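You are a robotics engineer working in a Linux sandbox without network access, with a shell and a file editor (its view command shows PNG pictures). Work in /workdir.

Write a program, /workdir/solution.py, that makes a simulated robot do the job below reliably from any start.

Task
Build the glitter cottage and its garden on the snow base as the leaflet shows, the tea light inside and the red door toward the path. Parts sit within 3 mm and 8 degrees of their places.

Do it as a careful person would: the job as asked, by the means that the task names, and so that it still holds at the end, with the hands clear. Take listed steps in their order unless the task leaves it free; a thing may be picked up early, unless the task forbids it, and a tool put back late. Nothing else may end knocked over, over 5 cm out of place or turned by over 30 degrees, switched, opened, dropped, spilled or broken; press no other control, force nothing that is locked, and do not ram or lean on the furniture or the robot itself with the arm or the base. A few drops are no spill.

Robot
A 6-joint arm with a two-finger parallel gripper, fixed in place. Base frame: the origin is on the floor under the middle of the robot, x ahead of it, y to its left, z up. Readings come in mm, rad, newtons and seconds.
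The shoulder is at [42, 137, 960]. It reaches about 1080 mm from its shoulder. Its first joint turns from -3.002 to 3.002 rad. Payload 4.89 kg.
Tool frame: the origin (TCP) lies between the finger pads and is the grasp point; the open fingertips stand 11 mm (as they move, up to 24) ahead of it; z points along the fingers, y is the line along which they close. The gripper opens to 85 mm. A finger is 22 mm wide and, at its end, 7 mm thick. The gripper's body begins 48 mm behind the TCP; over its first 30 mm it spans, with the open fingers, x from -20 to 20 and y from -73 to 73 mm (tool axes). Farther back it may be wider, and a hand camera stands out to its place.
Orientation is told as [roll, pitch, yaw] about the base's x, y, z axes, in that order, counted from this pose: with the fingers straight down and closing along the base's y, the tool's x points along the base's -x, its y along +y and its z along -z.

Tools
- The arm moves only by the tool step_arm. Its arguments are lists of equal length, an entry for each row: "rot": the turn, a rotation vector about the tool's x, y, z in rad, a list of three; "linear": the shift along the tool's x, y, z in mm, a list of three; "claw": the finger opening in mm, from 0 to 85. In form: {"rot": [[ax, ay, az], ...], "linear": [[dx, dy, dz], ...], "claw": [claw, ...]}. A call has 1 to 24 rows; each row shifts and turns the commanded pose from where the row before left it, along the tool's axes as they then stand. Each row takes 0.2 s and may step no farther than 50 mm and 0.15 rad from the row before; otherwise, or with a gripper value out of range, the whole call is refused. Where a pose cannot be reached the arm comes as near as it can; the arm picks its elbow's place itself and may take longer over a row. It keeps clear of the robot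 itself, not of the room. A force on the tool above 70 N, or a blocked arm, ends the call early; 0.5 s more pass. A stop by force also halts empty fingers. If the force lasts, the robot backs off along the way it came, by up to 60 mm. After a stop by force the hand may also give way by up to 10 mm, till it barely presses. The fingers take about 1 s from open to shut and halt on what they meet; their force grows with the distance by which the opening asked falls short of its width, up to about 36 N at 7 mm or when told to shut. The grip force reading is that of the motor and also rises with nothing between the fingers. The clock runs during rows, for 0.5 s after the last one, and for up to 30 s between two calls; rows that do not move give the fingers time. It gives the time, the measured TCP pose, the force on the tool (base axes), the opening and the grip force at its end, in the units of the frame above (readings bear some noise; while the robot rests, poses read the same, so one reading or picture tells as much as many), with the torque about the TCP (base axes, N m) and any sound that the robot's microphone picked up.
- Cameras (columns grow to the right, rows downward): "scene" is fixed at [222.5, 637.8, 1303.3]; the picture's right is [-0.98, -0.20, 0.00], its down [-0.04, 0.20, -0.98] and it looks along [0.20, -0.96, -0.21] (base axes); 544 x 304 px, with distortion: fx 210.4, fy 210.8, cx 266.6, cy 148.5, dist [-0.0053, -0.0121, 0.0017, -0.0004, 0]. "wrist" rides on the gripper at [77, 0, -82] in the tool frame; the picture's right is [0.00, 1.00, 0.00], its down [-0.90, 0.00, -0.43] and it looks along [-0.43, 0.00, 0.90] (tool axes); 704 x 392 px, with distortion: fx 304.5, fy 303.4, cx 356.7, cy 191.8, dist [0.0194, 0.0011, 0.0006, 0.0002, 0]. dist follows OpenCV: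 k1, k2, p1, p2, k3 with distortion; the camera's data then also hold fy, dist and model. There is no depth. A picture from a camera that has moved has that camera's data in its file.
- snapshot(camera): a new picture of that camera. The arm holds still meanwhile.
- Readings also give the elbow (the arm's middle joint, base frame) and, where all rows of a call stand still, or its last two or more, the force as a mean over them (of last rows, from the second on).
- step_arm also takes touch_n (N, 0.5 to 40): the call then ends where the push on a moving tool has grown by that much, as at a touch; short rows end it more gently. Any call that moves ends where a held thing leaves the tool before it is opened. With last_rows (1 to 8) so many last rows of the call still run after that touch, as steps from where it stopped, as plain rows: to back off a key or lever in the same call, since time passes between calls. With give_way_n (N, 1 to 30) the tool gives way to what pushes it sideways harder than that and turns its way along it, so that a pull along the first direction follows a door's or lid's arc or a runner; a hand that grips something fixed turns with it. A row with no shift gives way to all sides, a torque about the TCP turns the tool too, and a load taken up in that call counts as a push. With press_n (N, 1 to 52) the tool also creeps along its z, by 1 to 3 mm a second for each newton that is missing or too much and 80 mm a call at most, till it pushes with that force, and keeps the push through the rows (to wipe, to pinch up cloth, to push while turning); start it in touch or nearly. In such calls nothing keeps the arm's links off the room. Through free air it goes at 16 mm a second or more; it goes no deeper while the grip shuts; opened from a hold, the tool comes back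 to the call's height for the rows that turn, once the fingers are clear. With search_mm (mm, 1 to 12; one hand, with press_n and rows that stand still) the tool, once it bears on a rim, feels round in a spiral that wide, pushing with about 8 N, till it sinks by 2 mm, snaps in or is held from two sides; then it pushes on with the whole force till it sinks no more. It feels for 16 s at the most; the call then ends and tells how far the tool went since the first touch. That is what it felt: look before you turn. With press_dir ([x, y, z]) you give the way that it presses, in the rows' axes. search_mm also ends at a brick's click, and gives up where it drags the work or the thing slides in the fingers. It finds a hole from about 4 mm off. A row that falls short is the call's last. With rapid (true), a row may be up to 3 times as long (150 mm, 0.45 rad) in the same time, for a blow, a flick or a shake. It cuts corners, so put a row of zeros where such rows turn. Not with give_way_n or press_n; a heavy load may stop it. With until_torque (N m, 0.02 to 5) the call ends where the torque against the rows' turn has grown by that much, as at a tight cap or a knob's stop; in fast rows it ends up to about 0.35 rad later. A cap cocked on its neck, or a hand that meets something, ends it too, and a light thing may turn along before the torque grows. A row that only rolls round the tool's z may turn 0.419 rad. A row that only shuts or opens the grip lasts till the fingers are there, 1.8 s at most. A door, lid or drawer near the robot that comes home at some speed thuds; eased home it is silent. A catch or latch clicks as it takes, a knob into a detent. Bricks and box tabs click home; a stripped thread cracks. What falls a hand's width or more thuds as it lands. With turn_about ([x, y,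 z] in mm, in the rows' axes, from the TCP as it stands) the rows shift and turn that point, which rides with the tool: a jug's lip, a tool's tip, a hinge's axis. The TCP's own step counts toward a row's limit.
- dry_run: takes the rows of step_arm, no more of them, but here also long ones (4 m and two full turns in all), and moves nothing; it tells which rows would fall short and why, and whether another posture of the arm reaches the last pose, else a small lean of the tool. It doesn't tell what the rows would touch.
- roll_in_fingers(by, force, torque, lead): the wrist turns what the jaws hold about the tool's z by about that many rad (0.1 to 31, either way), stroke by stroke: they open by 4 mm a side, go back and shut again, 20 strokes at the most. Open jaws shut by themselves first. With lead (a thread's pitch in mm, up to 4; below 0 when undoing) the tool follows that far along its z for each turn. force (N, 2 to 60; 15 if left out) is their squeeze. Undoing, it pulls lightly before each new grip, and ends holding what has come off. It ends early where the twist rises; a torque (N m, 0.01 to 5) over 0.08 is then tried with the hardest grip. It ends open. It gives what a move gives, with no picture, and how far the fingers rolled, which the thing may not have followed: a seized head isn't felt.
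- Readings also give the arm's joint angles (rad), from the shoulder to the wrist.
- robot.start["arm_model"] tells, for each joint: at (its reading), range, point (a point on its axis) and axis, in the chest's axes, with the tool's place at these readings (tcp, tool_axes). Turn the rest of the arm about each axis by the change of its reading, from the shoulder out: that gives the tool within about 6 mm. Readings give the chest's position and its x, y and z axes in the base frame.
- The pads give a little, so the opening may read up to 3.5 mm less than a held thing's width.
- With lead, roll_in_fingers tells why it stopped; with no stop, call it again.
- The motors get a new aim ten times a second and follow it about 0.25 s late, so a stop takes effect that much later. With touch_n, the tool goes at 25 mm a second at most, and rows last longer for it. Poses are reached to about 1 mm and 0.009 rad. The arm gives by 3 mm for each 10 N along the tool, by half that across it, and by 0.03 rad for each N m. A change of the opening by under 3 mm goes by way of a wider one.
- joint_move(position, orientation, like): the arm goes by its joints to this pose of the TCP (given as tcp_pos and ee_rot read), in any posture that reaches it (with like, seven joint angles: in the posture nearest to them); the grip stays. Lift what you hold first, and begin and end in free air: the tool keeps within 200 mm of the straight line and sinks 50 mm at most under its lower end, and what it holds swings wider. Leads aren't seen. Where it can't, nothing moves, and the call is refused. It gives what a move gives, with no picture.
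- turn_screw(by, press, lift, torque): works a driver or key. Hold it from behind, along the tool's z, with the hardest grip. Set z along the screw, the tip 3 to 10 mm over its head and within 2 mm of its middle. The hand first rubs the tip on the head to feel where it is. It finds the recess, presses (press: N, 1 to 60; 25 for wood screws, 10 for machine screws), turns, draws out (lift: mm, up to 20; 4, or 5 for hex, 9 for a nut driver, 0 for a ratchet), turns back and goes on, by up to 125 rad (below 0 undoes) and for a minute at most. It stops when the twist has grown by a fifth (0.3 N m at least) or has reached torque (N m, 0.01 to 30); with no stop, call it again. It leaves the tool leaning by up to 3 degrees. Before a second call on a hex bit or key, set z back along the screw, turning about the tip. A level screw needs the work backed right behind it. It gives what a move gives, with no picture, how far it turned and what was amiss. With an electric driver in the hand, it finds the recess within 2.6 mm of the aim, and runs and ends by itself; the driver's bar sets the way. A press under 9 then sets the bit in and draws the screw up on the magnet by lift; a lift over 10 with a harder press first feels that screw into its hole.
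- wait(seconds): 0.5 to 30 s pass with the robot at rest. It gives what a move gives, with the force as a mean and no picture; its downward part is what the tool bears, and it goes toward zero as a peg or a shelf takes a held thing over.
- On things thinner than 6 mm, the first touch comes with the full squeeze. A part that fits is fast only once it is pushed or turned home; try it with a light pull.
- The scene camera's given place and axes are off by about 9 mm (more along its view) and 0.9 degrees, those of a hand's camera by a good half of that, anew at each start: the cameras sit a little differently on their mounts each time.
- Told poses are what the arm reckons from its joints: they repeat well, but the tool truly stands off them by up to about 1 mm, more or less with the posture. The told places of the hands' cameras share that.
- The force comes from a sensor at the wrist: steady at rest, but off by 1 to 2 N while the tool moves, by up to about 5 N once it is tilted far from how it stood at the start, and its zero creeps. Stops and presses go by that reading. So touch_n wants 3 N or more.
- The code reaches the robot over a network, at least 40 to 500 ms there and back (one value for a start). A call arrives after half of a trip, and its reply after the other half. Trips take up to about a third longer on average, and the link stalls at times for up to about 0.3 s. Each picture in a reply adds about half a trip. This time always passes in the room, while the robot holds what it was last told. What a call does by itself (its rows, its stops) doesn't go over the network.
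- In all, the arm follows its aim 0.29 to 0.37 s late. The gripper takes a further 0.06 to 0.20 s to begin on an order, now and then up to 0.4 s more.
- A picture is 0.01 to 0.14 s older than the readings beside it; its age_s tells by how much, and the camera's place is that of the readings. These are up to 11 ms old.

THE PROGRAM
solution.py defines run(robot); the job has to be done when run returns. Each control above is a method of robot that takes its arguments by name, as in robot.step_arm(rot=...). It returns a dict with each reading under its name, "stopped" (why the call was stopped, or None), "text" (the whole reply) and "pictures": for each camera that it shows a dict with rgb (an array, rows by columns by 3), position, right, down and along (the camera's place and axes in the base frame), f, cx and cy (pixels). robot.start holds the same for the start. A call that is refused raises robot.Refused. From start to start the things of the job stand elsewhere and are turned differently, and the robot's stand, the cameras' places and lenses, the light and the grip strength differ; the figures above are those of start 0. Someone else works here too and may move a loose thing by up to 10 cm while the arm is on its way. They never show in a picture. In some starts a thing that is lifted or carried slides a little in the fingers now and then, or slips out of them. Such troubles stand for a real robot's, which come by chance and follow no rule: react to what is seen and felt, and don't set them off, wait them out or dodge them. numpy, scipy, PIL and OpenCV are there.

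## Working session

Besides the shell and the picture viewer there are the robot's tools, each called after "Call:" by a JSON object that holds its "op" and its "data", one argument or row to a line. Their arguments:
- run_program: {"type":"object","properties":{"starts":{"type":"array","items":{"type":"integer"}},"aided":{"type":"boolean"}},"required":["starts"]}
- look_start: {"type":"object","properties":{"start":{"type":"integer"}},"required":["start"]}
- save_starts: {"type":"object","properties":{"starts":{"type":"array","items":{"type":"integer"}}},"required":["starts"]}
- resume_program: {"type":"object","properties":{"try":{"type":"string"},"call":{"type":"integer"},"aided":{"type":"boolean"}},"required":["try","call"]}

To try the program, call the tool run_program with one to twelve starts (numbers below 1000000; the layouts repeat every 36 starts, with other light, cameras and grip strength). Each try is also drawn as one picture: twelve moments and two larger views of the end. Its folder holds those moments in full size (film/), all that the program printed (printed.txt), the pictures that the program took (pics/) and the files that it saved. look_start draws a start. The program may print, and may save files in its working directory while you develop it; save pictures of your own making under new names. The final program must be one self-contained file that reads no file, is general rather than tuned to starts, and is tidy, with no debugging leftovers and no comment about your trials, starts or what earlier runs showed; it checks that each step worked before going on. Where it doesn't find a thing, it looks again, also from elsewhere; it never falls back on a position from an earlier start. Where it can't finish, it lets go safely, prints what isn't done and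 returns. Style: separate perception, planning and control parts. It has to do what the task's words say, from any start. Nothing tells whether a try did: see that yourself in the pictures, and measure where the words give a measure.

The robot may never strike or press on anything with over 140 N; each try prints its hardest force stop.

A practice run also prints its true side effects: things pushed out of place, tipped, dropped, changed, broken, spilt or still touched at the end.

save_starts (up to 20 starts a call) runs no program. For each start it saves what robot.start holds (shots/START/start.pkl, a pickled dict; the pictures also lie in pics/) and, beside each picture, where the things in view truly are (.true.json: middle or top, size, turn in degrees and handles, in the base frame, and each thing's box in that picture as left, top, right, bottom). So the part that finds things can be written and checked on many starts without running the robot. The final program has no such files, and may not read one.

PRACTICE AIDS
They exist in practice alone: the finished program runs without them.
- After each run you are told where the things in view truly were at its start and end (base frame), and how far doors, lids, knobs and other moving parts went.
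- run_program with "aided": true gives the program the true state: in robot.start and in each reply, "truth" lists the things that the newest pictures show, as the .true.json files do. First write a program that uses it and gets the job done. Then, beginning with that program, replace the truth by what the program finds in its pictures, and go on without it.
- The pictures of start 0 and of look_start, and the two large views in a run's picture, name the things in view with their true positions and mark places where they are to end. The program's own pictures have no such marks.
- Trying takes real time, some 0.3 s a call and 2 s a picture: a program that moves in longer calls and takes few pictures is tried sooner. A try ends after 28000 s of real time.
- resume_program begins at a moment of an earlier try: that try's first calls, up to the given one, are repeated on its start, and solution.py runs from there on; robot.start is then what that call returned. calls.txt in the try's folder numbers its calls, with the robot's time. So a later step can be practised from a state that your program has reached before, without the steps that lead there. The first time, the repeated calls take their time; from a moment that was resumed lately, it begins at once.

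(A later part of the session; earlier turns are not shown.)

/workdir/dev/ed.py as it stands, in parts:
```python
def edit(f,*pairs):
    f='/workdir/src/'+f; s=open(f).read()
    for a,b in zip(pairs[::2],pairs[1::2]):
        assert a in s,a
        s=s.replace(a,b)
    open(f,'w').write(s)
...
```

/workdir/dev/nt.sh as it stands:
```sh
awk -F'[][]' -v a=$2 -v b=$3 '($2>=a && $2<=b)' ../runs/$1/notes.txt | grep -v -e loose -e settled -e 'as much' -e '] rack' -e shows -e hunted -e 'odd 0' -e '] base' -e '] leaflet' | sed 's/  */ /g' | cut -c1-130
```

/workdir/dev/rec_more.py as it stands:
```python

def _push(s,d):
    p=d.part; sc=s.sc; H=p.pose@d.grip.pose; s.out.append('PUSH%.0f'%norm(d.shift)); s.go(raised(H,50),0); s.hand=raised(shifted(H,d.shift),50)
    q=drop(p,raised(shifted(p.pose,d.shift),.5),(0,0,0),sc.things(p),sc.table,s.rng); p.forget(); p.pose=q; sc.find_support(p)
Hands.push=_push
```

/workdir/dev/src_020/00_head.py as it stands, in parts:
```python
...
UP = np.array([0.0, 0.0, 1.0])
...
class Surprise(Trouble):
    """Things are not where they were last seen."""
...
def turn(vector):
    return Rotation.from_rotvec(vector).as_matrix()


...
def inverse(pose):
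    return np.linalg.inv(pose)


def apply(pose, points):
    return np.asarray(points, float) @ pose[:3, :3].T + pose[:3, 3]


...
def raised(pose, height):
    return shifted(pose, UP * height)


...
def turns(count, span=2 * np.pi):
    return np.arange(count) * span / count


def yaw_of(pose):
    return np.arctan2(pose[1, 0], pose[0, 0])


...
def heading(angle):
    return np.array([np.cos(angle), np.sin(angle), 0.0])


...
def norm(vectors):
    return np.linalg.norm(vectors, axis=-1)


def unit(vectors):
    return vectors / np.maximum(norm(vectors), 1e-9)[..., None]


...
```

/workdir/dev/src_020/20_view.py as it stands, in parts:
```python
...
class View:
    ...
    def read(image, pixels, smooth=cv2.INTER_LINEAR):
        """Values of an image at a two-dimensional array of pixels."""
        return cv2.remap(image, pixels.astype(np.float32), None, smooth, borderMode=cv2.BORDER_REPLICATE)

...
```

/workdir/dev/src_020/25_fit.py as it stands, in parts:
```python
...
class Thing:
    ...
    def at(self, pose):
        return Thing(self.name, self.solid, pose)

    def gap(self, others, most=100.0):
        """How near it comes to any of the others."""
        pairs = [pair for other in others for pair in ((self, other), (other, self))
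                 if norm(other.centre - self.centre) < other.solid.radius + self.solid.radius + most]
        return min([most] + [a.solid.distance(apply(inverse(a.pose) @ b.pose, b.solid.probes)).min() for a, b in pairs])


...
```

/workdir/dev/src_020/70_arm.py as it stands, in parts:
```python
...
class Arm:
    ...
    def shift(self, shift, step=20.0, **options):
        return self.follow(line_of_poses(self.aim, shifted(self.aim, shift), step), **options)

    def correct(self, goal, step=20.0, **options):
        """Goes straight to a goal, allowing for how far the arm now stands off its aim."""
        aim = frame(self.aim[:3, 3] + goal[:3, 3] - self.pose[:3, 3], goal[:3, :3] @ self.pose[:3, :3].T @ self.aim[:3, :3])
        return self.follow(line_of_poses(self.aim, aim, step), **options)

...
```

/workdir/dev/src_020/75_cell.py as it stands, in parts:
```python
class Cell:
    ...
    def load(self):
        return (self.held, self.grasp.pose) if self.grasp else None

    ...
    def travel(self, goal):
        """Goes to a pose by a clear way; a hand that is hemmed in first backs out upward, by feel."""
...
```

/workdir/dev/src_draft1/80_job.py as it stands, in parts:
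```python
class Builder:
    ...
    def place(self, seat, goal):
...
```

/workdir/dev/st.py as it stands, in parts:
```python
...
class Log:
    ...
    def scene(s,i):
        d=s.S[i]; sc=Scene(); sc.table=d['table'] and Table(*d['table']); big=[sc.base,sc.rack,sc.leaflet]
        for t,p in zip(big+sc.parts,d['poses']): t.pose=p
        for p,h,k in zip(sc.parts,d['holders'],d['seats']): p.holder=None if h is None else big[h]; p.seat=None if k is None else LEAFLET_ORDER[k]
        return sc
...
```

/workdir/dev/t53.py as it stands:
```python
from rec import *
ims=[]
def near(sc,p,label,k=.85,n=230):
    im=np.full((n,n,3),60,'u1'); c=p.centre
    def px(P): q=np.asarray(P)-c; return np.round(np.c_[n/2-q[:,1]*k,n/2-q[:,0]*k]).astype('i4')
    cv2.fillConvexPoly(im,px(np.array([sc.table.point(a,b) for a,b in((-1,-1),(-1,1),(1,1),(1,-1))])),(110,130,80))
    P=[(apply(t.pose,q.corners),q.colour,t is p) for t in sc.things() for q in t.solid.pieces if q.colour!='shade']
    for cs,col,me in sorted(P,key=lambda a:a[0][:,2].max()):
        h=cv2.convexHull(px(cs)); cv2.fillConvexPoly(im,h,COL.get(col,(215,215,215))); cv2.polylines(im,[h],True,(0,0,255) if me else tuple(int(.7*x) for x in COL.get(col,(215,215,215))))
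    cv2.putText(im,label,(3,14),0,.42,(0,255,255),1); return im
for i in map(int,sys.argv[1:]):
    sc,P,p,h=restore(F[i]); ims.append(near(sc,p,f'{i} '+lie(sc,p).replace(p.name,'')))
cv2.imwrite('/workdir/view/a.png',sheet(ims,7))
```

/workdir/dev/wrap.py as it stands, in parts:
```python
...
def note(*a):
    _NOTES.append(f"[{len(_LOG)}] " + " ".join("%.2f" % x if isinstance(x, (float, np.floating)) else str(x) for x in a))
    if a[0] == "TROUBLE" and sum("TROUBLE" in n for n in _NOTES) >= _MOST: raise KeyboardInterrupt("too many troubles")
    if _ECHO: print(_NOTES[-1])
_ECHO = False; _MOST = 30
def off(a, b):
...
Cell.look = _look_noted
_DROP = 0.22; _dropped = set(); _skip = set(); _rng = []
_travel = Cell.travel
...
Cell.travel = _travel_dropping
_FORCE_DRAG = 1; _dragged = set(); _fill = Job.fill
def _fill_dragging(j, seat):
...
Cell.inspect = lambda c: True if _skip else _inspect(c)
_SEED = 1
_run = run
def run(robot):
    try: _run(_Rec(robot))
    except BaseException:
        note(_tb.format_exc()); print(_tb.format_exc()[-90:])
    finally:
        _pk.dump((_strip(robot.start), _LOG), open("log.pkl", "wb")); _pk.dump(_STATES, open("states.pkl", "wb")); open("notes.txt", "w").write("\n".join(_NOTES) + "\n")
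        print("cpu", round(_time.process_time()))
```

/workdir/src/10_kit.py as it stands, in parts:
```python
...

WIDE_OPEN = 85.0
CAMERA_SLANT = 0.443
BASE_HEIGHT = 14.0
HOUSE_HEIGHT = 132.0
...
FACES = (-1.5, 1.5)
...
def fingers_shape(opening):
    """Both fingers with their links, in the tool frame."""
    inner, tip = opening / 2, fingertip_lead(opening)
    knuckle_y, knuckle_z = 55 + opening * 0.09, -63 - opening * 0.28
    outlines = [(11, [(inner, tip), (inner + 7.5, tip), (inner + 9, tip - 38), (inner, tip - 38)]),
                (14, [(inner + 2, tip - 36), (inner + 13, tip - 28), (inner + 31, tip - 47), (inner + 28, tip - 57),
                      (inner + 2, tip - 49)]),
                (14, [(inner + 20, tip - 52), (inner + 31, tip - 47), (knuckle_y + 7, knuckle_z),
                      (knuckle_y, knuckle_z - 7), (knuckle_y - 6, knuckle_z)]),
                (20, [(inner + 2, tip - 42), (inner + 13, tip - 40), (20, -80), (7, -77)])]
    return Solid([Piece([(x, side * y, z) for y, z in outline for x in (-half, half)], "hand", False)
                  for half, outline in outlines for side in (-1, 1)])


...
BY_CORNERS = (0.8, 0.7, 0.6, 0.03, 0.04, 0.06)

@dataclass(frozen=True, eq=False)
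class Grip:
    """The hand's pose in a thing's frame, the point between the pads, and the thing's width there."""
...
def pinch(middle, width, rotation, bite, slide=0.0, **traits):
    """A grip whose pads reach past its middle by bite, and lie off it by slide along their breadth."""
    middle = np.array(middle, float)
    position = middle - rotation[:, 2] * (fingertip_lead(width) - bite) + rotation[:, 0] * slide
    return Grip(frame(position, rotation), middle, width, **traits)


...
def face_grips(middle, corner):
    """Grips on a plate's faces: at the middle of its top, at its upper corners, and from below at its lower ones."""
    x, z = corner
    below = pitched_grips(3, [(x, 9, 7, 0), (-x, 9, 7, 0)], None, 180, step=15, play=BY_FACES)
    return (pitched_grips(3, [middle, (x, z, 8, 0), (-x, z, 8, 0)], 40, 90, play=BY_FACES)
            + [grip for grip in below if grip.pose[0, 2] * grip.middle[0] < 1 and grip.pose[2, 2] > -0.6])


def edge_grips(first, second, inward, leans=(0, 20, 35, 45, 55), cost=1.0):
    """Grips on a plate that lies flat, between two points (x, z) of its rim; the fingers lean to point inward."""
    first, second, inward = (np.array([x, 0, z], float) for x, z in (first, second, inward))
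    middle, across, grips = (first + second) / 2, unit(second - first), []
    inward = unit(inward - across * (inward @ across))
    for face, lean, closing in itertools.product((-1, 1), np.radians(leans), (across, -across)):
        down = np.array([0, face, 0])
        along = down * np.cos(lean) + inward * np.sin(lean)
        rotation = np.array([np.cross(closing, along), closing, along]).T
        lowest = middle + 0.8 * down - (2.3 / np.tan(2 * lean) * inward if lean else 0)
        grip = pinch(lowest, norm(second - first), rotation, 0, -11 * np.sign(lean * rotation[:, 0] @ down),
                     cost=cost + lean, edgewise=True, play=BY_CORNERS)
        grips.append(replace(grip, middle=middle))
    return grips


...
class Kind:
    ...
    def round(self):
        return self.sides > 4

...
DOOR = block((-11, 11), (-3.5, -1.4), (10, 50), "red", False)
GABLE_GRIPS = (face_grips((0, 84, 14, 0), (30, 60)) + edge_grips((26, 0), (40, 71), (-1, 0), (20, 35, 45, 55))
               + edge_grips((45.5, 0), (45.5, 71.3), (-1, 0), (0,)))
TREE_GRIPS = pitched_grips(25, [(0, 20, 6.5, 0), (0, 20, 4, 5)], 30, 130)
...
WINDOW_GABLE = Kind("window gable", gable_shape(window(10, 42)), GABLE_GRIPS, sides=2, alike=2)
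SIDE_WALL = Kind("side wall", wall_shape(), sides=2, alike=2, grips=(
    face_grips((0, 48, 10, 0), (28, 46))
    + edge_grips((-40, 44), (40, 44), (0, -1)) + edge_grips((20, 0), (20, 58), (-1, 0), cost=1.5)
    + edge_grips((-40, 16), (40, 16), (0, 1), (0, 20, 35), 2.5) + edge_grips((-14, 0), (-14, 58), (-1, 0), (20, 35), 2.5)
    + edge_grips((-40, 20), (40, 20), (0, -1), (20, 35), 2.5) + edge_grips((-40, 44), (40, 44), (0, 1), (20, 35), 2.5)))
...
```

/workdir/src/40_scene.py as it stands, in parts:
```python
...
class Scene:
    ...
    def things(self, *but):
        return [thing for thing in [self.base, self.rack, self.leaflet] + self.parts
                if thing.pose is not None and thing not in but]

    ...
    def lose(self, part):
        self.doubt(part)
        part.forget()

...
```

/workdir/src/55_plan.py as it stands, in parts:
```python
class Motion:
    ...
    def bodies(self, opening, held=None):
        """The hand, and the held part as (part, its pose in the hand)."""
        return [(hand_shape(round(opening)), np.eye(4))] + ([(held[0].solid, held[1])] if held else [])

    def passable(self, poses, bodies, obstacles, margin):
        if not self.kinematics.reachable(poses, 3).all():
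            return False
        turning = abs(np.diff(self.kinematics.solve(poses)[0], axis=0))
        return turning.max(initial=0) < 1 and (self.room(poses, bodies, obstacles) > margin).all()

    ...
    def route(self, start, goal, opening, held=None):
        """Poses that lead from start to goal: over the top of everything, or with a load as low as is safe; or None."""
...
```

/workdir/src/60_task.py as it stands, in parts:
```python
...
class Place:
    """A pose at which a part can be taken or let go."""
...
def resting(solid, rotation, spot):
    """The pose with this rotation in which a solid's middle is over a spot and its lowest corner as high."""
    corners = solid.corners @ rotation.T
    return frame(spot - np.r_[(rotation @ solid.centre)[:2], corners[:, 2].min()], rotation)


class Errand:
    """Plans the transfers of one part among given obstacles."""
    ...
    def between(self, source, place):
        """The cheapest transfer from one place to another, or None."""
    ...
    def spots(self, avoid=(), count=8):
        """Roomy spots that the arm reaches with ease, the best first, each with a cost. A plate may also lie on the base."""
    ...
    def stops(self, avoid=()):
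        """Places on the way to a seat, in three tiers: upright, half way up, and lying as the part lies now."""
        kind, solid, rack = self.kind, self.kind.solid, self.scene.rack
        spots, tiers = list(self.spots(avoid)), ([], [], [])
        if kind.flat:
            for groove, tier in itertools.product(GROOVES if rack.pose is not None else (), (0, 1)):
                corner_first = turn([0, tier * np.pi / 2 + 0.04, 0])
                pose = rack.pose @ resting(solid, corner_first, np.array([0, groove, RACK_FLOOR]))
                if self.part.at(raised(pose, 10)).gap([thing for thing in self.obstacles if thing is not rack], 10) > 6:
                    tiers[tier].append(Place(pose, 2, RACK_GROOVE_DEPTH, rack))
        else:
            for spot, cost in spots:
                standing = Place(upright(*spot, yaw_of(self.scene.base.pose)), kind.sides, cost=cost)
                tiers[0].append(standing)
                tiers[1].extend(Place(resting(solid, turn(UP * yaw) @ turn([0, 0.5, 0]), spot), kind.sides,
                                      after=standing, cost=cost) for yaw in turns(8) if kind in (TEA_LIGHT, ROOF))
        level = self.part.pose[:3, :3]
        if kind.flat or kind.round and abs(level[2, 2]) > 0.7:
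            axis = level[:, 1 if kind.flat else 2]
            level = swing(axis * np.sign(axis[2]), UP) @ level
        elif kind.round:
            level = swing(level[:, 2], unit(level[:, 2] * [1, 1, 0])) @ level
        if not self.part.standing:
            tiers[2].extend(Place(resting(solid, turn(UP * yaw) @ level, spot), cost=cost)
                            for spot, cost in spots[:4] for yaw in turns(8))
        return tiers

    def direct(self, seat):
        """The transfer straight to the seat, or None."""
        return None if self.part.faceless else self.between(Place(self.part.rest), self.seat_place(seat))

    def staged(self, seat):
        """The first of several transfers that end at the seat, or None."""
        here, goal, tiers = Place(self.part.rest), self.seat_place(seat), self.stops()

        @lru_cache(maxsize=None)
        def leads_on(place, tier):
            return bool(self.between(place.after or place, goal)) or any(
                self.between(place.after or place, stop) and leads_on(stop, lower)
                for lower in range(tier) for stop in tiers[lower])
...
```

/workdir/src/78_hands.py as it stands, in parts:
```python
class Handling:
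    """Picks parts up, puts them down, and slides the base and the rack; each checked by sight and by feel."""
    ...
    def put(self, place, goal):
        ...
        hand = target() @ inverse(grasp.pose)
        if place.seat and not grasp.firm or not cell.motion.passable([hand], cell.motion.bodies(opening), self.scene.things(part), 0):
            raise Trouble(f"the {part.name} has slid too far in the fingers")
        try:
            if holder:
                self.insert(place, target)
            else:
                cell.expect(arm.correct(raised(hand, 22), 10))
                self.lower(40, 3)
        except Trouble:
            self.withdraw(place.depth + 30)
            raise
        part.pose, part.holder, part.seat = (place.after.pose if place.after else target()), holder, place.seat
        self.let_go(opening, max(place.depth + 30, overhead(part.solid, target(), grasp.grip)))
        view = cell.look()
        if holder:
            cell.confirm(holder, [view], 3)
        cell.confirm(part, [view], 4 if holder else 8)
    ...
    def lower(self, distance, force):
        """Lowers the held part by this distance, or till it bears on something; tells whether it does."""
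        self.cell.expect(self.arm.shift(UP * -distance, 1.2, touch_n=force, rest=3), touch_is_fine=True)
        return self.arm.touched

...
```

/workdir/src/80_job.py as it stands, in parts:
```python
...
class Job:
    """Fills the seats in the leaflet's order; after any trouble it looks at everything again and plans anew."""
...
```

View /workdir/view/a.png

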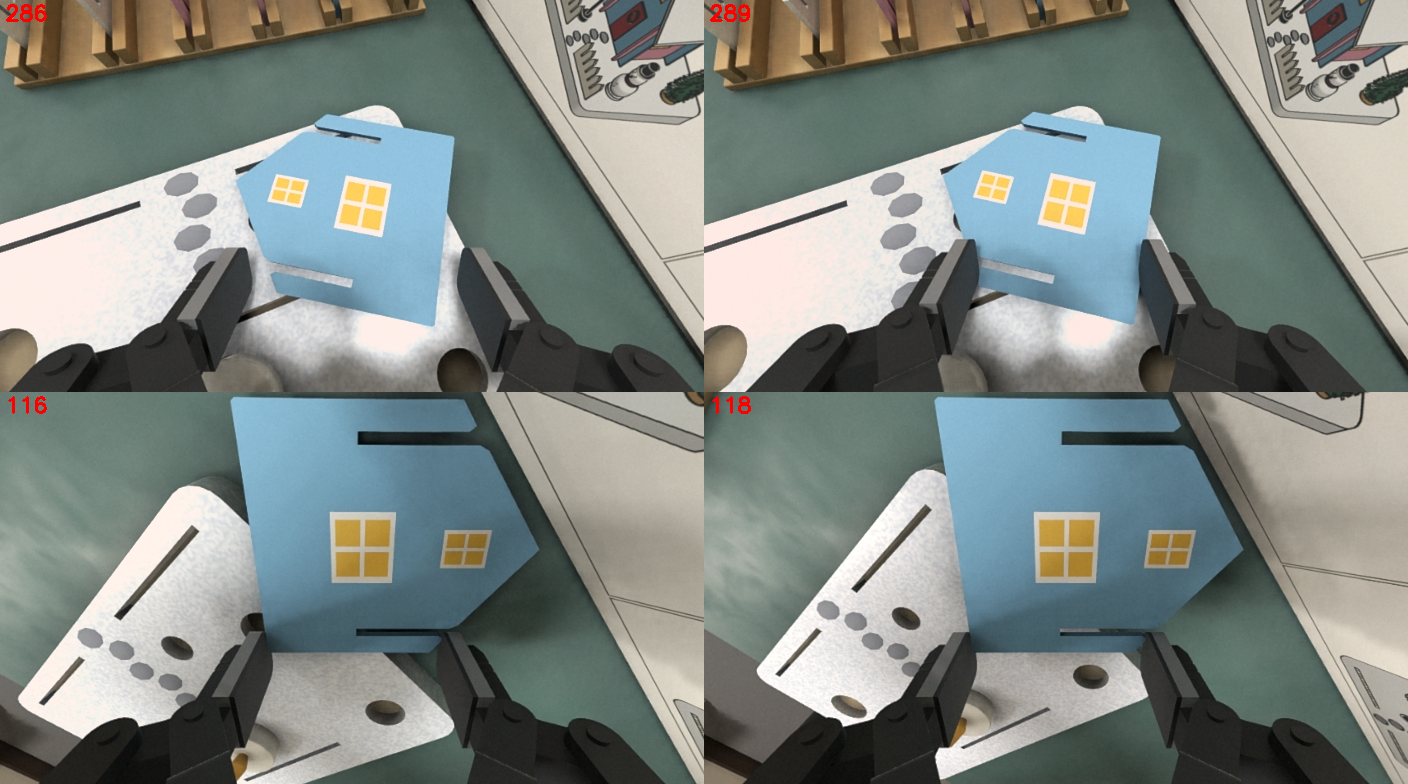

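```bash
cd /workdir/dev && cat rs.py; cat build.sh; cat ../src/50_kin.py; ls ../runs/019_start3; grep -n -e DROP -e fallen ../runs/019_start3/notes.txt | head -4; grep -l "slipped" ../runs/0*/notes.txt; grep -h "DROP.*gable" ../runs/0*/notes.txt
```

```text
import re,sys,collections
L=sorted((l.strip() for f in ('r0.log','r1.log') for l in open(f) if re.match(r'\d+ ',l)),key=lambda l:int(l.split()[0]))
C=collections.defaultdict(lambda:[0,0,0,0])
for l in L:
    k=re.match(r'\d+ \d+ (?:FLOOR )?([a-z ]+?)(?: a[\dn]|$)',l).group(1); c=C[k]; c[0]+=1; c[1]+='FAIL' in l; c[2]+='FLOOR' in l; c[3]+='NOROUTE' in l
print({k:v for k,v in C.items()}); print('all',[sum(v[i] for v in C.values()) for i in range(4)])
if len(sys.argv)>1: print('\n'.join(sorted((l[:70] for l in L if sys.argv[1] in l),key=lambda l:l.split()[2])))
cd /workdir
if [ "$1" = final ]; then cat src/*.py | grep -v '#DBG$' > solution.py; else cat src/*.py dev/wrap.py > solution.py; fi
python -c "import ast;ast.parse(open('solution.py').read())" && wc -l solution.py

# =============================================================================
# Planning
# =============================================================================

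class Kinematics:
    """Closed-form kinematics of the six-joint arm, elbow up, from the robot's own model."""

    def __init__(self, start):
        model = start["arm_model"]
        points = np.array(model["point"]) + start["chest position"]
        lateral = heading(model["at"][0] + np.pi / 2)
        flat = points - np.outer((points - points[0]) @ lateral, lateral)
        self.origin = points[0]
        self.upper_arm = norm(flat[3] - flat[1])
        self.forearm = norm(flat[4] - flat[3])
        self.wrist_link = norm(flat[6] - flat[5] - np.array(model["axis"][6]) * (
            (flat[6] - flat[5]) @ model["axis"][6]))
        self.tool_length = (np.array(model["tcp"]) - model["point"][5]) @ model["axis"][6]
        self.side_offset = (points[5] - points[0]) @ lateral
        self.limits = np.array(model["range"])[[0, 1, 3, 4, 5, 6]]

    def solve(self, poses):
        """For a stack of tool poses: joint angles, spare reach, and points along the arm."""
        poses = np.asarray(poses).reshape(-1, 4, 4)
        tool_x, tool_z = poses[:, :3, 0], poses[:, :3, 2]
        centre = poses[:, :3, 3] - self.tool_length * tool_z - self.origin
        radius = np.maximum(norm(centre[:, :2]), self.side_offset + 1)
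        pan = np.arctan2(centre[:, 1], centre[:, 0]) - np.arcsin(self.side_offset / radius)
        radial = np.stack([np.cos(pan), np.sin(pan), 0 * pan], 1)
        lateral = np.cross(UP, radial)
        link = unit(np.cross(tool_z, lateral))
        wrist = centre - self.wrist_link * link - self.side_offset * lateral
        out, up = (wrist * radial).sum(1), wrist[:, 2]
        span = np.hypot(out, up)
        a, b = self.upper_arm, self.forearm
        bend = np.arccos(np.clip((span ** 2 - a * a - b * b) / (2 * a * b), -1, 1))
        lift = np.arctan2(out, up) - np.arctan2(b * np.sin(bend), a + b * np.cos(bend))
        pitch = lift + bend + np.arctan2(link[:, 2], (link * radial).sum(1))
        swing = np.arccos(np.clip((tool_z * lateral).sum(1), -1, 1))
        roll = np.arctan2((tool_x * np.cross(link, tool_z)).sum(1), -(tool_x * link).sum(1))
        joints = np.stack([pan, lift, bend, pitch, swing, roll], 1)
        elbow = a * (np.sin(lift)[:, None] * radial + np.cos(lift)[:, None] * UP)
        links = dict(elbow=elbow + self.origin, wrist=wrist + self.origin, centre=centre + self.origin,
                     lateral=lateral, link=link)
        return joints, a + b - span, links

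    def rotation(self, joints):
        pan, lift, bend, pitch, swing, roll = joints
        return (turn(UP * pan) @ turn([0, lift + bend - pitch, 0]) @ turn([np.pi / 2 - swing, 0, 0])
                @ FINGERS_DOWN @ turn(UP * roll))

    def reachable(self, poses, spare=6.0):
        joints, reach, _ = self.solve(poses)
        inside = (joints > self.limits[:, 0] + 0.06) & (joints < self.limits[:, 1] - 0.06)
        return inside.all(1) & (reach > spare)

    def sweep(self, a, b, step=40.0):
        """Poses from just after a up to b that turn the wrist the way its joints allow."""
        (first, last), _, links = self.solve([a, b])
        count = max(norm(b[:3, 3] - a[:3, 3]) / step, norm(np.diff(links["centre"], axis=0))[0] / step,
                    abs(last - first)[3:].sum() / 0.12, gap_between(a, b)[1] / 0.12, 1)
        poses = []
        for share in np.linspace(0, 1, int(np.ceil(count)) + 1)[1:-1]:
            rotation = self.rotation(first + share * (last - first))
            position = links["centre"].T @ [1 - share, share] + self.tool_length * rotation[:, 2]
            position[2] = a[2, 3] + share * (b[2, 3] - a[2, 3])
            poses.append(frame(position, rotation))
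        return poses + [b]

calls.txt
film
film.png
log.pkl
notes.txt
pics
printed.txt
solution.py
states.pkl
61:[69] DROP window gable [ 772.11 -120.8   848.63]
90:[86]   fallen tea light [ 731.4  -128.74  784.69] 91.77 -0.71
93:[97]   fallen tea light [714.57  60.17 773.17] 95.57 -1.23
98:[106]   fallen tea light [714.87  70.71 772.24] 99.82 -1.05
../runs/017_start16/notes.txt
../runs/017_start8/notes.txt
../runs/018_start16/notes.txt
../runs/019_start0/notes.txt
../runs/019_start3/notes.txt
../runs/019_start8/notes.txt
../runs/020_start60/notes.txt
../runs/022_start2/notes.txt
[120] DROP door gable [901.46 310.5  907.08]
[69] DROP window gable [ 772.11 -120.8   848.63]
[109] DROP window gable [956.69 165.28 888.16]
```

```bash
cd /workdir/dev && for f in ../runs/0*/notes.txt; do n=$(grep -c "== " $f); s=$(grep "slipped" $f | awk '{print $1,$4,$5}' | sed 's/slipped//' | head -5 | tr '\n' ';'); d=$(grep -c SLID $f); echo "$(echo $f | cut -d/ -f3) seats $n slid $d $s"; done
```

```text
011_start3 seats 0 slid 0 
012_start3 seats 13 slid 0 
013_start3 seats 13 slid 0 
014_start0 seats 2 slid 0 
014_start1 seats 1 slid 0 
014_start10 seats 0 slid 0 
014_start11 seats 13 slid 0 
014_start12 seats 13 slid 0 
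014_start2 seats 13 slid 0 
014_start4 seats 13 slid 0 
014_start5 seats 13 slid 0 
014_start6 seats 13 slid 0 
014_start7 seats 13 slid 0 
014_start8 seats 8 slid 0 
014_start9 seats 10 slid 0 
015_start10 seats 0 slid 0 
015_start13 seats 0 slid 0 
015_start14 seats 0 slid 0 
015_start15 seats 0 slid 0 
015_start16 seats 0 slid 0 
015_start17 seats 0 slid 0 
015_start18 seats 0 slid 0 
015_start19 seats 0 slid 0 
015_start20 seats 0 slid 0 
015_start21 seats 0 slid 0 
015_start22 seats 0 slid 0 
015_start23 seats 0 slid 0 
016_start24 seats 0 slid 0 
016_start25 seats 0 slid 0 
016_start26 seats 0 slid 0 
016_start27 seats 0 slid 0 
016_start28 seats 0 slid 0 
016_start29 seats 0 slid 0 
016_start30 seats 0 slid 0 
016_start31 seats 0 slid 0 
016_start32 seats 0 slid 0 
016_start33 seats 0 slid 0 
016_start34 seats 0 slid 0 
016_start35 seats 0 slid 0 
017_start12 seats 14 slid 1 
017_start16 seats 14 slid 4 [268] window gable;[286] door gable;[639] roof ;[811] lantern ;
017_start24 seats 14 slid 4 
017_start3 seats 14 slid 0 
017_start6 seats 14 slid 0 
017_start8 seats 14 slid 9 [405] door gable;[1027] fence ;
018_start0 seats 14 slid 3 
018_start12 seats 4 slid 4 
018_start16 seats 14 slid 1 [95] tea light;
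018_start24 seats 2 slid 0 
018_start3 seats 14 slid 0 
018_start35 seats 14 slid 1 
018_start6 seats 2 slid 0 
018_start8 seats 2 slid 0 
019_start0 seats 14 slid 5 [228] side wall;
019_start12 seats 11 slid 4 
019_start16 seats 3 slid 0 
019_start24 seats 16 slid 2 
019_start3 seats 4 slid 0 [961] window gable;
019_start35 seats 14 slid 0 
019_start6 seats 8 slid 0 
019_start8 seats 14 slid 3 [679] green tree;
020_start42 seats 14 slid 1 
020_start44 seats 14 slid 3 
020_start51 seats 14 slid 1 
020_start52 seats 14 slid 3 
020_start53 seats 1 slid 0 
020_start60 seats 12 slid 2 [269] side wall;[569] fence ;
020_start64 seats 14 slid 0 
020_start71 seats 14 slid 0 
021_start1 seats 14 slid 0 
021_start10 seats 14 slid 1 
021_start19 seats 14 slid 0 
021_start5 seats 14 slid 0 
022_start13 seats 14 slid 0 
022_start2 seats 5 slid 0 [64] window gable;[119] window gable;[242] window gable;[290] window gable;[319] window gable;
```

```bash
cd /workdir/dev && sh nt.sh 019_start3 106 126; cat t57.py | head -30; timeout 100 python - <<'EOF'
import pickle
S=pickle.load(open('../runs/019_start3/states.pkl','rb')); print(sorted(S)[:60]); print(S[116].keys(), S[116]['table'])
EOF
sed -n 1,40p replay.py
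```

```text
[106] fallen tea light [714.87 70.71 772.24] 99.82 -1.05
[106] seed window gable [ 726. -146. 770.12]
[116] fallen window gable [ 726.53 -125.32 782.44] 90.02 1.61
[116] plan window gable 3.01 99.12 72.37 [780.36 125.9 802.13]
[119] refit window gable (0.11 -0.19 -0.12 | 0 -0 2) 0.82 230.94
[123] refit window gable (-0.32 -0.10 -0.15 | 1 1 -1) 0.90 484.99
[124] gripped 70.40 3.60 [-0.35 1.02 0.96] (0.36 0.02 -0.67 | 5 5 -2)
[126] TROUBLE the fingers did not close on the window gable 
import rec
from rec import *
exec(open('t53.py').read().split('for i in map')[0].split('\n',1)[1])
r0=rec.restore; K=[]
def rr(f):
    x=r0(f); K[:]=x; return x
rec.restore=rr
for i in map(int,sys.argv[1:]):
    t=recover(F[i]); sc,P,p,h=K; e=P.errand(p); here=Place(p.rest)
    n=sum(np.isfinite(e.strain(here,row)+np.array([g.cost for g in row])).any() for row in p.kind.rows)
    print(i,t,'|',lie(sc,p),'take',n,[len(t) for t in e.stops()],flush=True)
    ims.append(near(sc,p,f'{i} '+lie(sc,p).replace(p.name,''),.75,380))
cv2.imwrite('/workdir/view/a.png',sheet(ims,4))
[2, 4, 6, 9, 11, 14, 17, 20, 23, 25, 27, 29, 32, 35, 37, 39, 42, 44, 52, 58, 61, 64, 66, 68, 72, 74, 76, 78, 80, 83, 86, 89, 93, 97, 100, 103, 106, 109, 112, 116, 119, 123, 128, 130, 132, 134, 136, 139, 144, 146, 148, 150, 152, 155, 159, 163, 165, 168, 172, 175]
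dict_keys(['mount', 'hand', 'opening', 'grey', 'gain', 'table', 'poses', 'holders', 'seats', 'grasp', 'by']) (array([[ 1.00000000e+00, -2.77555756e-16,  0.00000000e+00,
         7.50000000e+02],
       [ 2.77555756e-16,  1.00000000e+00,  0.00000000e+00,
        -1.80000000e+02],
       [ 0.00000000e+00,  0.00000000e+00,  1.00000000e+00,
         7.50118067e+02],
       [ 0.00000000e+00,  0.00000000e+00,  0.00000000e+00,
         1.00000000e+00]]), array([256., 366.]), np.float64(-1.0), array([-4., -4.]))
"""python dev/replay.py RUN [stop]  -- replays a logged run with the present src. As a module: play(run, stop) -> globals with CELL"""
import sys,pickle,glob,os,numpy as np,cv2
sys.path.insert(0,'/workdir/dev')
class End(BaseException): pass
class Replay:
    class Refused(Exception): pass
    def __init__(s,run,stop=None,log=None):
        s.dir=sorted(glob.glob('/workdir/runs/'+run+'*'),key=len)[0]; s.start,s.log=pickle.load(open(s.dir+'/log.pkl','rb')); s.i=0; s.stop=stop or len(s.log)
        s.files=sorted(glob.glob(s.dir+'/pics/*_wrist.png'),key=lambda f:int(os.path.basename(f).split('_')[0]))[1:]; s.snap=[i for i,c in enumerate(s.log) if c[0]=='snapshot']
        for c,p in s.start['pictures'].items(): p['rgb']=cv2.imread(f'{s.dir}/pics/000_{c}.png')[:,:,::-1]
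    def picture(s,i):
        p=dict(s.log[i][2]['pictures']['wrist']); p['rgb']=cv2.imread(s.files[s.snap.index(i)])[:,:,::-1]; return p
    def __getattr__(s,n):
        def f(**k):
            if s.i>=s.stop: raise End
            m,kk,r=s.log[s.i]
            if m!=n: print('diverged at',s.i,m,n); raise End
            r=dict(r)
            if n=='snapshot': r['pictures']={'wrist':s.picture(s.i)}
            s.i+=1; return r
        return f
def play(run,stop=None,echo=True,hook=None,loose=False):
    g={'__name__':'sol'}; sys.modules['sol']=type(sys)('sol'); g=sys.modules['sol'].__dict__
    for f in sorted(glob.glob('/workdir/src/*.py'))+['/workdir/dev/wrap.py']: exec(compile(open(f).read(),f,'exec'),g)
    g['_ECHO']=echo; R=Replay(run,stop); init=g['Cell'].__init__
    def new(s,r): g['CELL']=s; init(s,r)
    g['Cell'].__init__=new; g['R']=R; g['VIEWS']={}
    pic=g['Arm'].picture
    def newpic(s):
        v=pic(s); g['VIEW']=v; return v
    g['Arm'].picture=newpic
    if loose:
        def follow(s,poses,rest=1,**k):
            while R.i<len(R.log) and R.log[R.i][0]!='snapshot': s.reply=R.log[R.i][2]; R.i+=1
            s.aim=s.pose
        g['Arm'].follow=follow; g['Arm'].settle=lambda s,*a,**k: follow(s,[])
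    if hook: hook(g)
    try: g['_run'](g['_Rec'](R))
    except End: pass
    return g
```

```bash
cd /workdir/dev && cp -r ../src src_022 && cat > e.py <<'EOF'
from ed import *
between('10_kit.py', 'def edge_grips(', '@dataclass(frozen=True, eq=False)\nclass Kind', '''def edge_grips(first, second, inward, leans=(0, 20, 35, 45, 55), cost=1.0, depth=2.4, flush=False):
    """Grips on a plate that lies flat, between two points (x, z) of its rim; the fingers lean to point inward.

    The pads reach below its upper face by depth. They are centred on the points, or if flush, end at them.
    """
    first, second, inward = (np.array([x, 0, z], float) for x, z in (first, second, inward))
    middle, across, grips = (first + second) / 2, unit(second - first), []
    for face, lean, closing in itertools.product((-1, 1), np.radians(leans), (across, -across)):
        down = np.array([0, face, 0])
        along = down * np.cos(lean) + inward * np.sin(lean)
        rotation = np.array([np.cross(closing, along), closing, along]).T
        inner = min(depth / max(np.tan(lean), 1e-6), PAD_WIDTH * np.cos(lean))
        lowest = middle + (depth - FACES[1]) * down - inward * (inner if flush else (inner - depth * np.tan(lean)) / 2)
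        slide = PAD_WIDTH / 2 * np.sign(rotation[:, 0] @ inward)
        grip = pinch(lowest, norm(second - first), rotation, 0, slide, cost=cost + lean, edgewise=True, play=BY_CORNERS)
        grips.append(replace(grip, middle=middle - 5 * flush * inward))
    return grips


''')
edit('10_kit.py', '''GABLE_GRIPS = (face_grips((0, 84, 14, 0), (30, 60)) + edge_grips((26, 0), (40, 71), (-1, 0), (20, 35, 45, 55))
               + edge_grips((45.5, 0), (45.5, 71.3), (-1, 0), (0,)))''',
'''# A gable is too wide for the hand but between its foot and the tip of a horn, and there the pads must not slant at the tip.
HORN = (34.3, 0), (34.3, 71.3), (-1, 0)
GABLE_GRIPS = (face_grips((0, 84, 14, 0), (30, 60)) + edge_grips(*HORN, depth=10, flush=True)
               + edge_grips(*HORN, (0, 20), 2, 6, True) + edge_grips(*HORN, (0,), 3, flush=True))''',
'WIDE_OPEN = 85.0\n', 'WIDE_OPEN = 85.0\nPAD_WIDTH = 22.0\n', 'outlines = [(11, [', 'outlines = [(PAD_WIDTH / 2, [')
edit('60_task.py', '''                            for spot, cost in spots[:4] for yaw in turns(8))
        return tiers
''', '''                            for spot, cost in spots[:4] for yaw in turns(8))
            tiers[2].extend(self.perches(level) if kind.solid.high[0] > WIDE_OPEN / 2 and kind.flat and not avoid else ())
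        return tiers

    def perches(self, level):
        """Yields places where a gable lies on the base with one side sticking out, so that the pads get well past its rim."""
        base, solid = self.scene.base, self.kind.solid
        others = [thing for thing in self.obstacles if thing is not base]
        for angle, share, flip in itertools.product(turns(4), (-0.9, 0, 0.9), turns(2)):
            spot = heading(angle) * (base.solid.high - 19) + share * heading(angle + np.pi / 2) * (base.solid.high - 50)
            yaw = yaw_of(base.pose) + angle + flip - yaw_of(level)
            pose = resting(solid, turn(UP * yaw) @ level, apply(base.pose, spot))
            if self.part.at(pose).gap(others, 10) > 6:
                yield Place(pose)
''')
edit('78_hands.py', "self.lower(40, 3)\n", "self.lower(22 if grasp.grip.edgewise else 40, 3)\n")
EOF
python e.py; cd ..; sh dev/build.sh; cd dev; cat > t60.py <<'EOF'
from st import *
import importlib
old={}; 
for f in ('00_head','10_kit'): exec(open(f'src_022/{f}.py').read(),old)
for name in ('SIDE_WALL','FENCE'):
    a,b=old[name].grips,globals()[name].grips; print(name,len(a),len(b),max(abs(x.pose-y.pose).max() for x,y in zip(a,b)))
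for row in WINDOW_GABLE.rows:
    g=row[0]
    if g.edgewise and g.pose[1,2]>0 and g.pose[2,1]>0:
        pad=fingers_shape(71).pieces[0].corners; P=apply(g.pose,pad); print([x.cost for x in row], np.unique(P[np.argsort(-P[:,1])[:4]][:,:2].round(1),axis=0).tolist(), g.middle)
EOF
timeout 100 python t60.py; cat rec.py | head -70
```

```text
3084 solution.py
SIDE_WALL 153 153 0.11917535925942246
FENCE 153 153 0.11917535925942246
[np.float64(1.0), np.float64(1.0)] [[34.3, 8.6], [56.3, 8.6]] [39.3   0.   35.65]
[np.float64(1.349065850398866), np.float64(1.349065850398866)] [[34.3, 1.1], [54.9, 8.6]] [39.3   0.   35.65]
[np.float64(1.6108652381980153), np.float64(1.6108652381980153)] [[30.5, -4.0], [48.5, 8.6]] [39.3   0.   35.65]
[np.float64(1.7853981633974483), np.float64(1.7853981633974483)] [[28.7, -7.0], [44.2, 8.6]] [39.3   0.   35.65]
[np.float64(1.9599310885968813), np.float64(1.9599310885968813)] [[28.6, -9.5], [41.2, 8.6]] [39.3   0.   35.65]
[np.float64(2.0), np.float64(2.0)] [[34.3, 4.6], [56.3, 4.6]] [39.3   0.   35.65]
[np.float64(2.349065850398866), np.float64(2.349065850398866)] [[30.1, -2.9], [50.8, 4.6]] [39.3   0.   35.65]
[np.float64(3.0), np.float64(3.0)] [[34.3, 1.0], [56.3, 1.0]] [39.3   0.   35.65]
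"""plans the recovery from each stored fall with the job's own logic"""
from common import *
load()
exec(''.join(open('scn.py').readlines()[2:]).split("if __name__")[0])
from phys import drop
off=lambda a,b:''
F=[f for n in sorted(glob.glob('falls*.pkl')) for f in pickle.load(open(n,'rb'))]
def restore(f):
    sc,P=setup(f['layout']); big=[sc.base,sc.rack,sc.leaflet]; homes={sc.base:sc.base.pose,sc.rack:sc.rack.pose}
    for t,p in zip(big+sc.parts,f['poses']): t.pose=p.copy()
    for p,h,k in zip(sc.parts,f['holders'],f['seats']): p.holder=None if h is None else big[h]; p.seat=None if k is None else LEAFLET_ORDER[k]
    p=sc.parts[f['part']]; p.forget(); p.pose=f['pose'].copy(); sc.find_support(p); return sc,P,p,homes
def lie(sc,p):
    low=p.corners[:,2].min()-sc.table.height; a=np.degrees(np.arccos(min(1,abs(p.pose[2,1])))) if p.kind.flat else np.degrees(lean_of(p.pose))
    return f"{p.name} a{a:.0f} z{low:.0f} r{norm(p.centre[:2]-[60,0]):.0f}"
class Hands:
    def __init__(s,M,out): s.M=M; s.sc=M.scene; s.out=out; s.hand=s.home=M.overlook(s.sc.table.point(-.4,-.45,380),s.sc.table.point(.25,-.6),SC[0]['mount']); s.rng=np.random.default_rng(0)
    def go(s,goal,op,held=None):
        if not s.M.route(s.hand,goal,op,held): s.out.append('NOROUTE'+('L' if held else 'e')+'%d%d'%tuple(bool(next(s.M.exits(q,s.M.bodies(op,held),s.sc.things(*([held[0]] if held else [])),s.sc.table.height+152),None)) for q in (s.hand,goal)))
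        s.hand=goal
    def transfer(s,t):
        p=t.part; H=p.rest@t.grip.pose; s.out.append((p.name[:4] if p is not s.part else '')+('E' if t.grip.edgewise else '')+'%.0f>%.0f'%tuple(np.degrees(np.arccos(np.clip([-H[2,2],-(t.goal@t.grip.pose)[2,2]],-1,1))))+('S' if t.place.seat else 'R' if t.place.holder else 'T')+(f'b{s.M.brush:.0f}' if s.M.brush else ''))
        s.go(shifted(H,overhead(p.solid,p.rest,t.grip)*way_up(H)),t.grip.ajar); s.hand=raised(H,22)
        s.go(raised(t.goal@t.grip.pose,t.place.depth+30),t.grip.width,(p,inverse(t.grip.pose)))
        s.hand=shifted(t.goal@t.grip.pose,way_up(t.goal@t.grip.pose)*max(t.place.depth+30,overhead(p.solid,t.goal,t.grip)))
        p.pose=t.place.after.pose if t.place.after else t.goal; p.holder=t.place.holder; p.seat=t.place.seat
    def slide(s,sl): s.out.append('['+sl.thing.name[:4]+']'); s.sc.move(sl.thing,sl.goal)
exec(open('rec_more.py').read())
def recover(f):
    sc,P,p,homes=restore(f); j=Job.__new__(Job); out=[]; j.scene=sc; j.planner=P; j.homes=homes; j.handling=Hands(P.motion,out); j.handling.part=p
    j.cell=type('C',(),dict(motion=P.motion,grasp=None,scene=sc,find_nose=lambda s,p:setattr(p,'nose_seen',True)))(); head=lie(sc,p); t0=time.time()
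    for _ in range(14):
        if p.home or p.standing and not sc.on_base(p) and p.kind is not j.open_seats[0].kind: break
        try: j.with_least_brush(j.fill,j.open_seats[0])
        except Impasse as e:
            try: j.with_least_brush(j.dislodge,j.open_seats[0])
            except Impasse: out.append('FAIL'); break
    else: out.append('FAIL-LOOP')
    return f"{head} {time.time()-t0:.0f}s "+' '.join(out)
if __name__=='__main__':
    for i in eval(sys.argv[1]):
        if i<len(F): print(i,F[i]['layout'],recover(F[i]) if F[i]['pose'] is not None else 'FLOOR %s'%LEAFLET_ORDER[F[i]['part']].kind.name,flush=True)
```

```bash
cd /workdir/dev && python - <<'EOF'
s=open('wrap.py').read()
s=s.replace('_SEED = 1\n','''_SEED = 1
_LAY = 2; _laid = {}; _put = Handling.put
def _put_laying(h, place, goal):
    c = h.cell; part = c.held
    if _LAY and place.seat and part.kind is SIDE_WALL: raise KeyboardInterrupt("done")
    if place.seat and "gable" in part.name and _laid.get(part, 0) < _LAY:
        Job.PATIENCE = 45; _laid[part] = _laid.get(part, 0) + 1; rng = np.random.default_rng(len(_LOG) + _SEED)
        spots = [s for s, _ in Errand(c.motion, part, c.scene.things(part)).spots([c.scene.base], 3)]
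        for _ in range(60):
            rot = turn(UP * rng.uniform(0, 6.3)) @ turn([rng.choice([-.6, .6]), 0, 0])
            pose = resting(part.solid, rot, spots[rng.integers(len(spots))] + UP * 3 - 20 * unit(rot[:, 2] * [1, 1, 0])); hand = pose @ inverse(c.grasp.pose)
            if c.motion.passable([hand, raised(hand, 40)], c.motion.bodies(60), c.scene.things(part), 3) and c.motion.route(c.arm.pose, raised(hand, 20), 3, c.load):
                c.travel(raised(hand, 20)); c.arm.correct(hand); c.grasp = None; part.pose = pose; note("DROP", part.name, part.centre)
                c.arm.grip(20); c.arm.shift(-hand[:3, 2] * 60, 10); c.scene.lose(part)
                raise Surprise(f"the {part.name} was dropped")
    _put(h, place, goal)
Handling.put = _put_laying
''')
s=s.replace('_DROP = 0.22','_DROP = 0.0').replace('_FORCE_DRAG = 1;','_FORCE_DRAG = 0;').replace('_MOST = 30','_MOST = 14')
open('wrap.py','w').write(s)
EOF
cd ..; sh dev/build.sh; cd dev; export OMP_NUM_THREADS=1; python - <<'EOF'
import pickle,glob
F=[f for n in sorted(glob.glob('falls*.pkl')) for f in pickle.load(open(n,'rb'))]
ids=[i for i,f in enumerate(F) if f['part'] in (1,2) and f['pose'] is not None]; print(len(ids)); open('gids.txt','w').write(str(ids))
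EOF
(timeout 500 python rec.py "$(cat gids.txt)[0:30:2]" > r0.log 2>&1 &  timeout 500 python rec.py "$(cat gids.txt)[1:30:2]" > r1.log 2>&1; wait); cat r0.log r1.log | cut -c1-150
```

```text
3100 solution.py
72
2 0 window gable a27 z14 r918 28s PUSH64 side0>2R E4>0T E20>70R 62>30S
15 1 window gable a0 z14 r935 45s PUSH80 side40>42R E10>0T E35>55R 52>40S
28 2 window gable a40 z0 r939 18s PUSH64 PUSH32 FAIL
41 3 window gable a0 z14 r668 4s E0>0T E45>45R 62>30S
55 4 window gable a73 z-1 r880 0s 22>20S
69 5 window gable a9 z-0 r704 5s E9>0T E45>45R 62>30S
83 6 window gable a61 z13 r947 3s 49>42Rb3 42>40S
96 7 window gable a11 z0 r788 13s PUSH112 side0>2R E0>0T E20>70R 62>30S
110 8 window gable a44 z-2 r954 0s 53>32R 42>40S
123 9 window gable a82 z1 r939 0s 37>20S
136 10 window gable a0 z15 r774 9s PUSH48 E0>0Tb3 E0>0T E55>35R 62>30S
149 11 window gable a88 z14 r796 0s 2>0S
162 12 window gable a25 z14 r985 10s PUSH32 E19>0T E45>45R 62>30S
177 13 window gable a12 z-0 r811 28s door0>2R E12>0T E35>55R 62>30S
190 14 window gable a11 z-3 r989 4s FAIL
3 0 door gable a0 z14 r749 25s side0>2R E0>0T E20>70R 62>30S
16 1 door gable a0 z14 r794 38s snow0>0T E0>0T E35>55R 42>52R 2>0S
29 2 door gable a27 z11 r796 1s side0>2R 63>20S
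42 3 door gable a46 z12 r638 0s 44>2R 2>0S
56 4 door gable a0 z15 r950 12s PUSH32 FAIL
70 5 door gable a54 z13 r734 2s 59>52Rb3 2>0S
84 6 door gable a88 z13 r910 0s 12>10S
97 7 door gable a16 z0 r710 1s E29>45R 62>30S
111 8 door gable a14 z14 r843 7s E14>0Tb9 E35>55R 52>42R [rack] 12>10S
124 9 door gable a50 z14 r872 0s 40>0S
137 10 door gable a0 z15 r731 4s E0>0T E45>45R 42>48R 2>0S
150 11 door gable a58 z-2 r746 0s 36>0S
163 12 door gable a56 z0 r777 8s fenc0>2R NOROUTEL01 54>52R 2>0S
178 13 door gable a0 z14 r778 5s E0>0T E35>55R 62>30S
191 14 door gable a35 z10 r903 0s 60>52R 2>0S
```

Call:
{"op": "run_program", "data": {
  "starts": [3,5],
  "aided": true
}}

```text
start 3: the program ran to its end; ended at 619 s after 181 calls; force stops 0; side effects: none; picture: runs/023_start3/film.png
truly, at the start (base frame, mm): snow base middle [714.0, -151.0, 757.0], turned -88.0 degrees; door gable middle [728.0, 80.0, 805.0], turned -96.0 degrees; window gable middle [776.0, 76.0, 805.0], turned -96.0 degrees; side wall middle [644.0, 89.0, 784.0], turned -96.0 degrees; picket fence middle [555.0, 98.0, 773.0], turned -96.0 degrees; side wall middle [687.0, 84.0, 784.0], turned -96.0 degrees; picket fence middle [599.0, 93.0, 773.0], turned -96.0 degrees; snowy roof middle [666.0, -350.0, 785.0], turned -76.0 degrees; battery tea light middle [565.0, -302.0, 767.0], turned -44.0 degrees; green brush tree middle [794.0, -449.0, 783.0], turned -148.0 degrees; green brush tree middle [763.0, -298.0, 783.0], turned -90.0 degrees; cream brush tree middle [714.0, -471.0, 783.0], turned -83.0 degrees; toy snowman middle [554.0, -106.0, 777.0], turned -173.0 degrees; toy lantern post middle [539.0, -420.0, 782.0], turned -93.0 degrees; slotted drying rack middle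 [665.0, 87.0, 758.0], turned -96.0 degrees; cottage leaflet middle [909.0, -160.0, 883.0], turned -90.0 degrees
truly, at the end (base frame, mm): snow base middle [714.0, -151.0, 757.0], turned -88.0 degrees; door gable middle [728.0, 80.0, 805.0], turned -96.0 degrees; window gable middle [904.0, 106.0, 753.0], turned -112.0 degrees; side wall middle [644.0, 89.0, 784.0], turned -96.0 degrees; picket fence middle [555.0, 98.0, 773.0], turned -96.0 degrees; side wall middle [687.0, 84.0, 784.0], turned -96.0 degrees; picket fence middle [599.0, 93.0, 773.0], turned -96.0 degrees; snowy roof middle [666.0, -350.0, 785.0], turned -76.0 degrees; battery tea light middle [742.0, -150.0, 774.0], turned -132.0 degrees; green brush tree middle [794.0, -449.0, 783.0], turned -148.0 degrees; green brush tree middle [763.0, -298.0, 783.0], turned -90.0 degrees; cream brush tree middle [714.0, -471.0, 783.0], turned -83.0 degrees; toy snowman middle [554.0, -106.0, 777.0], turned -173.0 degrees; toy lantern post middle [539.0, -420.0, 782.0], turned -93.0 degrees; cottage leaflet middle [909.0, -160.0, 883.0], turned -90.0 degrees
        ^^^^^^^^^^^^^^^^^^^^^^^^^^^^^^^^^^^^^^^^^^^^
KeyboardInterrupt: too many troubles

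cpu 239

start 5: the program ran to its end; ended at 2483 s after 913 calls; force stops 0; side effects: cottage tree1 on the floor; cottage lamp on the floor; picture: runs/023_start5/film.png
truly, at the start (base frame, mm): snow base middle [758.0, -150.0, 757.0], turned -85.0 degrees; door gable middle [763.0, 128.0, 805.0], turned -92.0 degrees; window gable middle [810.0, 126.0, 805.0], turned -92.0 degrees; side wall middle [678.0, 132.0, 784.0], turned -92.0 degrees; picket fence middle [589.0, 135.0, 773.0], turned -92.0 degrees; side wall middle [722.0, 130.0, 784.0], turned -92.0 degrees; picket fence middle [633.0, 134.0, 773.0], turned -92.0 degrees; snowy roof middle [788.0, -422.0, 785.0], turned -83.0 degrees; battery tea light middle [744.0, 12.0, 767.0], turned -44.0 degrees; green brush tree middle [611.0, -14.0, 783.0], turned 117.0 degrees; green brush tree middle [607.0, -267.0, 783.0], turned 71.0 degrees; cream brush tree middle [619.0, -91.0, 783.0], turned -90.0 degrees; toy snowman middle [609.0, -421.0, 777.0], turned -31.0 degrees; toy lantern post middle [579.0, -223.0, 782.0], turned -82.0 degrees; cottage leaflet middle [959.0, -110.0, 883.0], turned -90.0 degrees; slotted drying rack middle [699.0, 131.0, 758.0], turned -92.0 degrees
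truly, at the end (base frame, mm): snow base middle [631.0, -284.0, 757.0], turned -65.0 degrees; door gable middle [809.0, 126.0, 805.0], turned -92.0 degrees; window gable middle [880.0, -6.0, 751.0], turned 11.0 degrees; side wall middle [678.0, 132.0, 784.0], turned -93.0 degrees; picket fence middle [590.0, 136.0, 773.0], turned -93.0 degrees; side wall middle [722.0, 129.0, 784.0], turned -93.0 degrees; picket fence middle [634.0, 134.0, 773.0], turned -93.0 degrees; snowy roof middle [768.0, -441.0, 785.0], turned -78.0 degrees; battery tea light middle [656.0, -272.0, 774.0], turned -76.0 degrees; green brush tree middle [611.0, -14.0, 783.0], turned 117.0 degrees; green brush tree middle [663.0, -314.0, 13.0], turned 89.0 degrees; cream brush tree middle [881.0, 133.0, 783.0], turned 158.0 degrees; toy snowman middle [763.0, 9.0, 777.0], turned 68.0 degrees; cottage leaflet middle [863.0, -273.0, 890.0], turned -47.0 degrees; slotted drying rack middle [700.0, 131.0, 758.0], turned -93.0 degrees
Stopped: the arm finds no way to bring the window gable to its place.
Not done: the window gable is not in its place.
Not done: the door gable is not in its place.
Not done: the side wall is not in its place.
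Not done: the side wall is not in its place.
Not done: the roof is not in its place.
Not done: the green tree is not in its place.
Not done: the green tree is not in its place.
Not done: the cream tree is not in its place.
Not done: the lantern is not in its place.
Not done: the snowman is not in its place.
Not done: the fence is not in its place.
Not done: the fence is not in its place.
cpu 390
```

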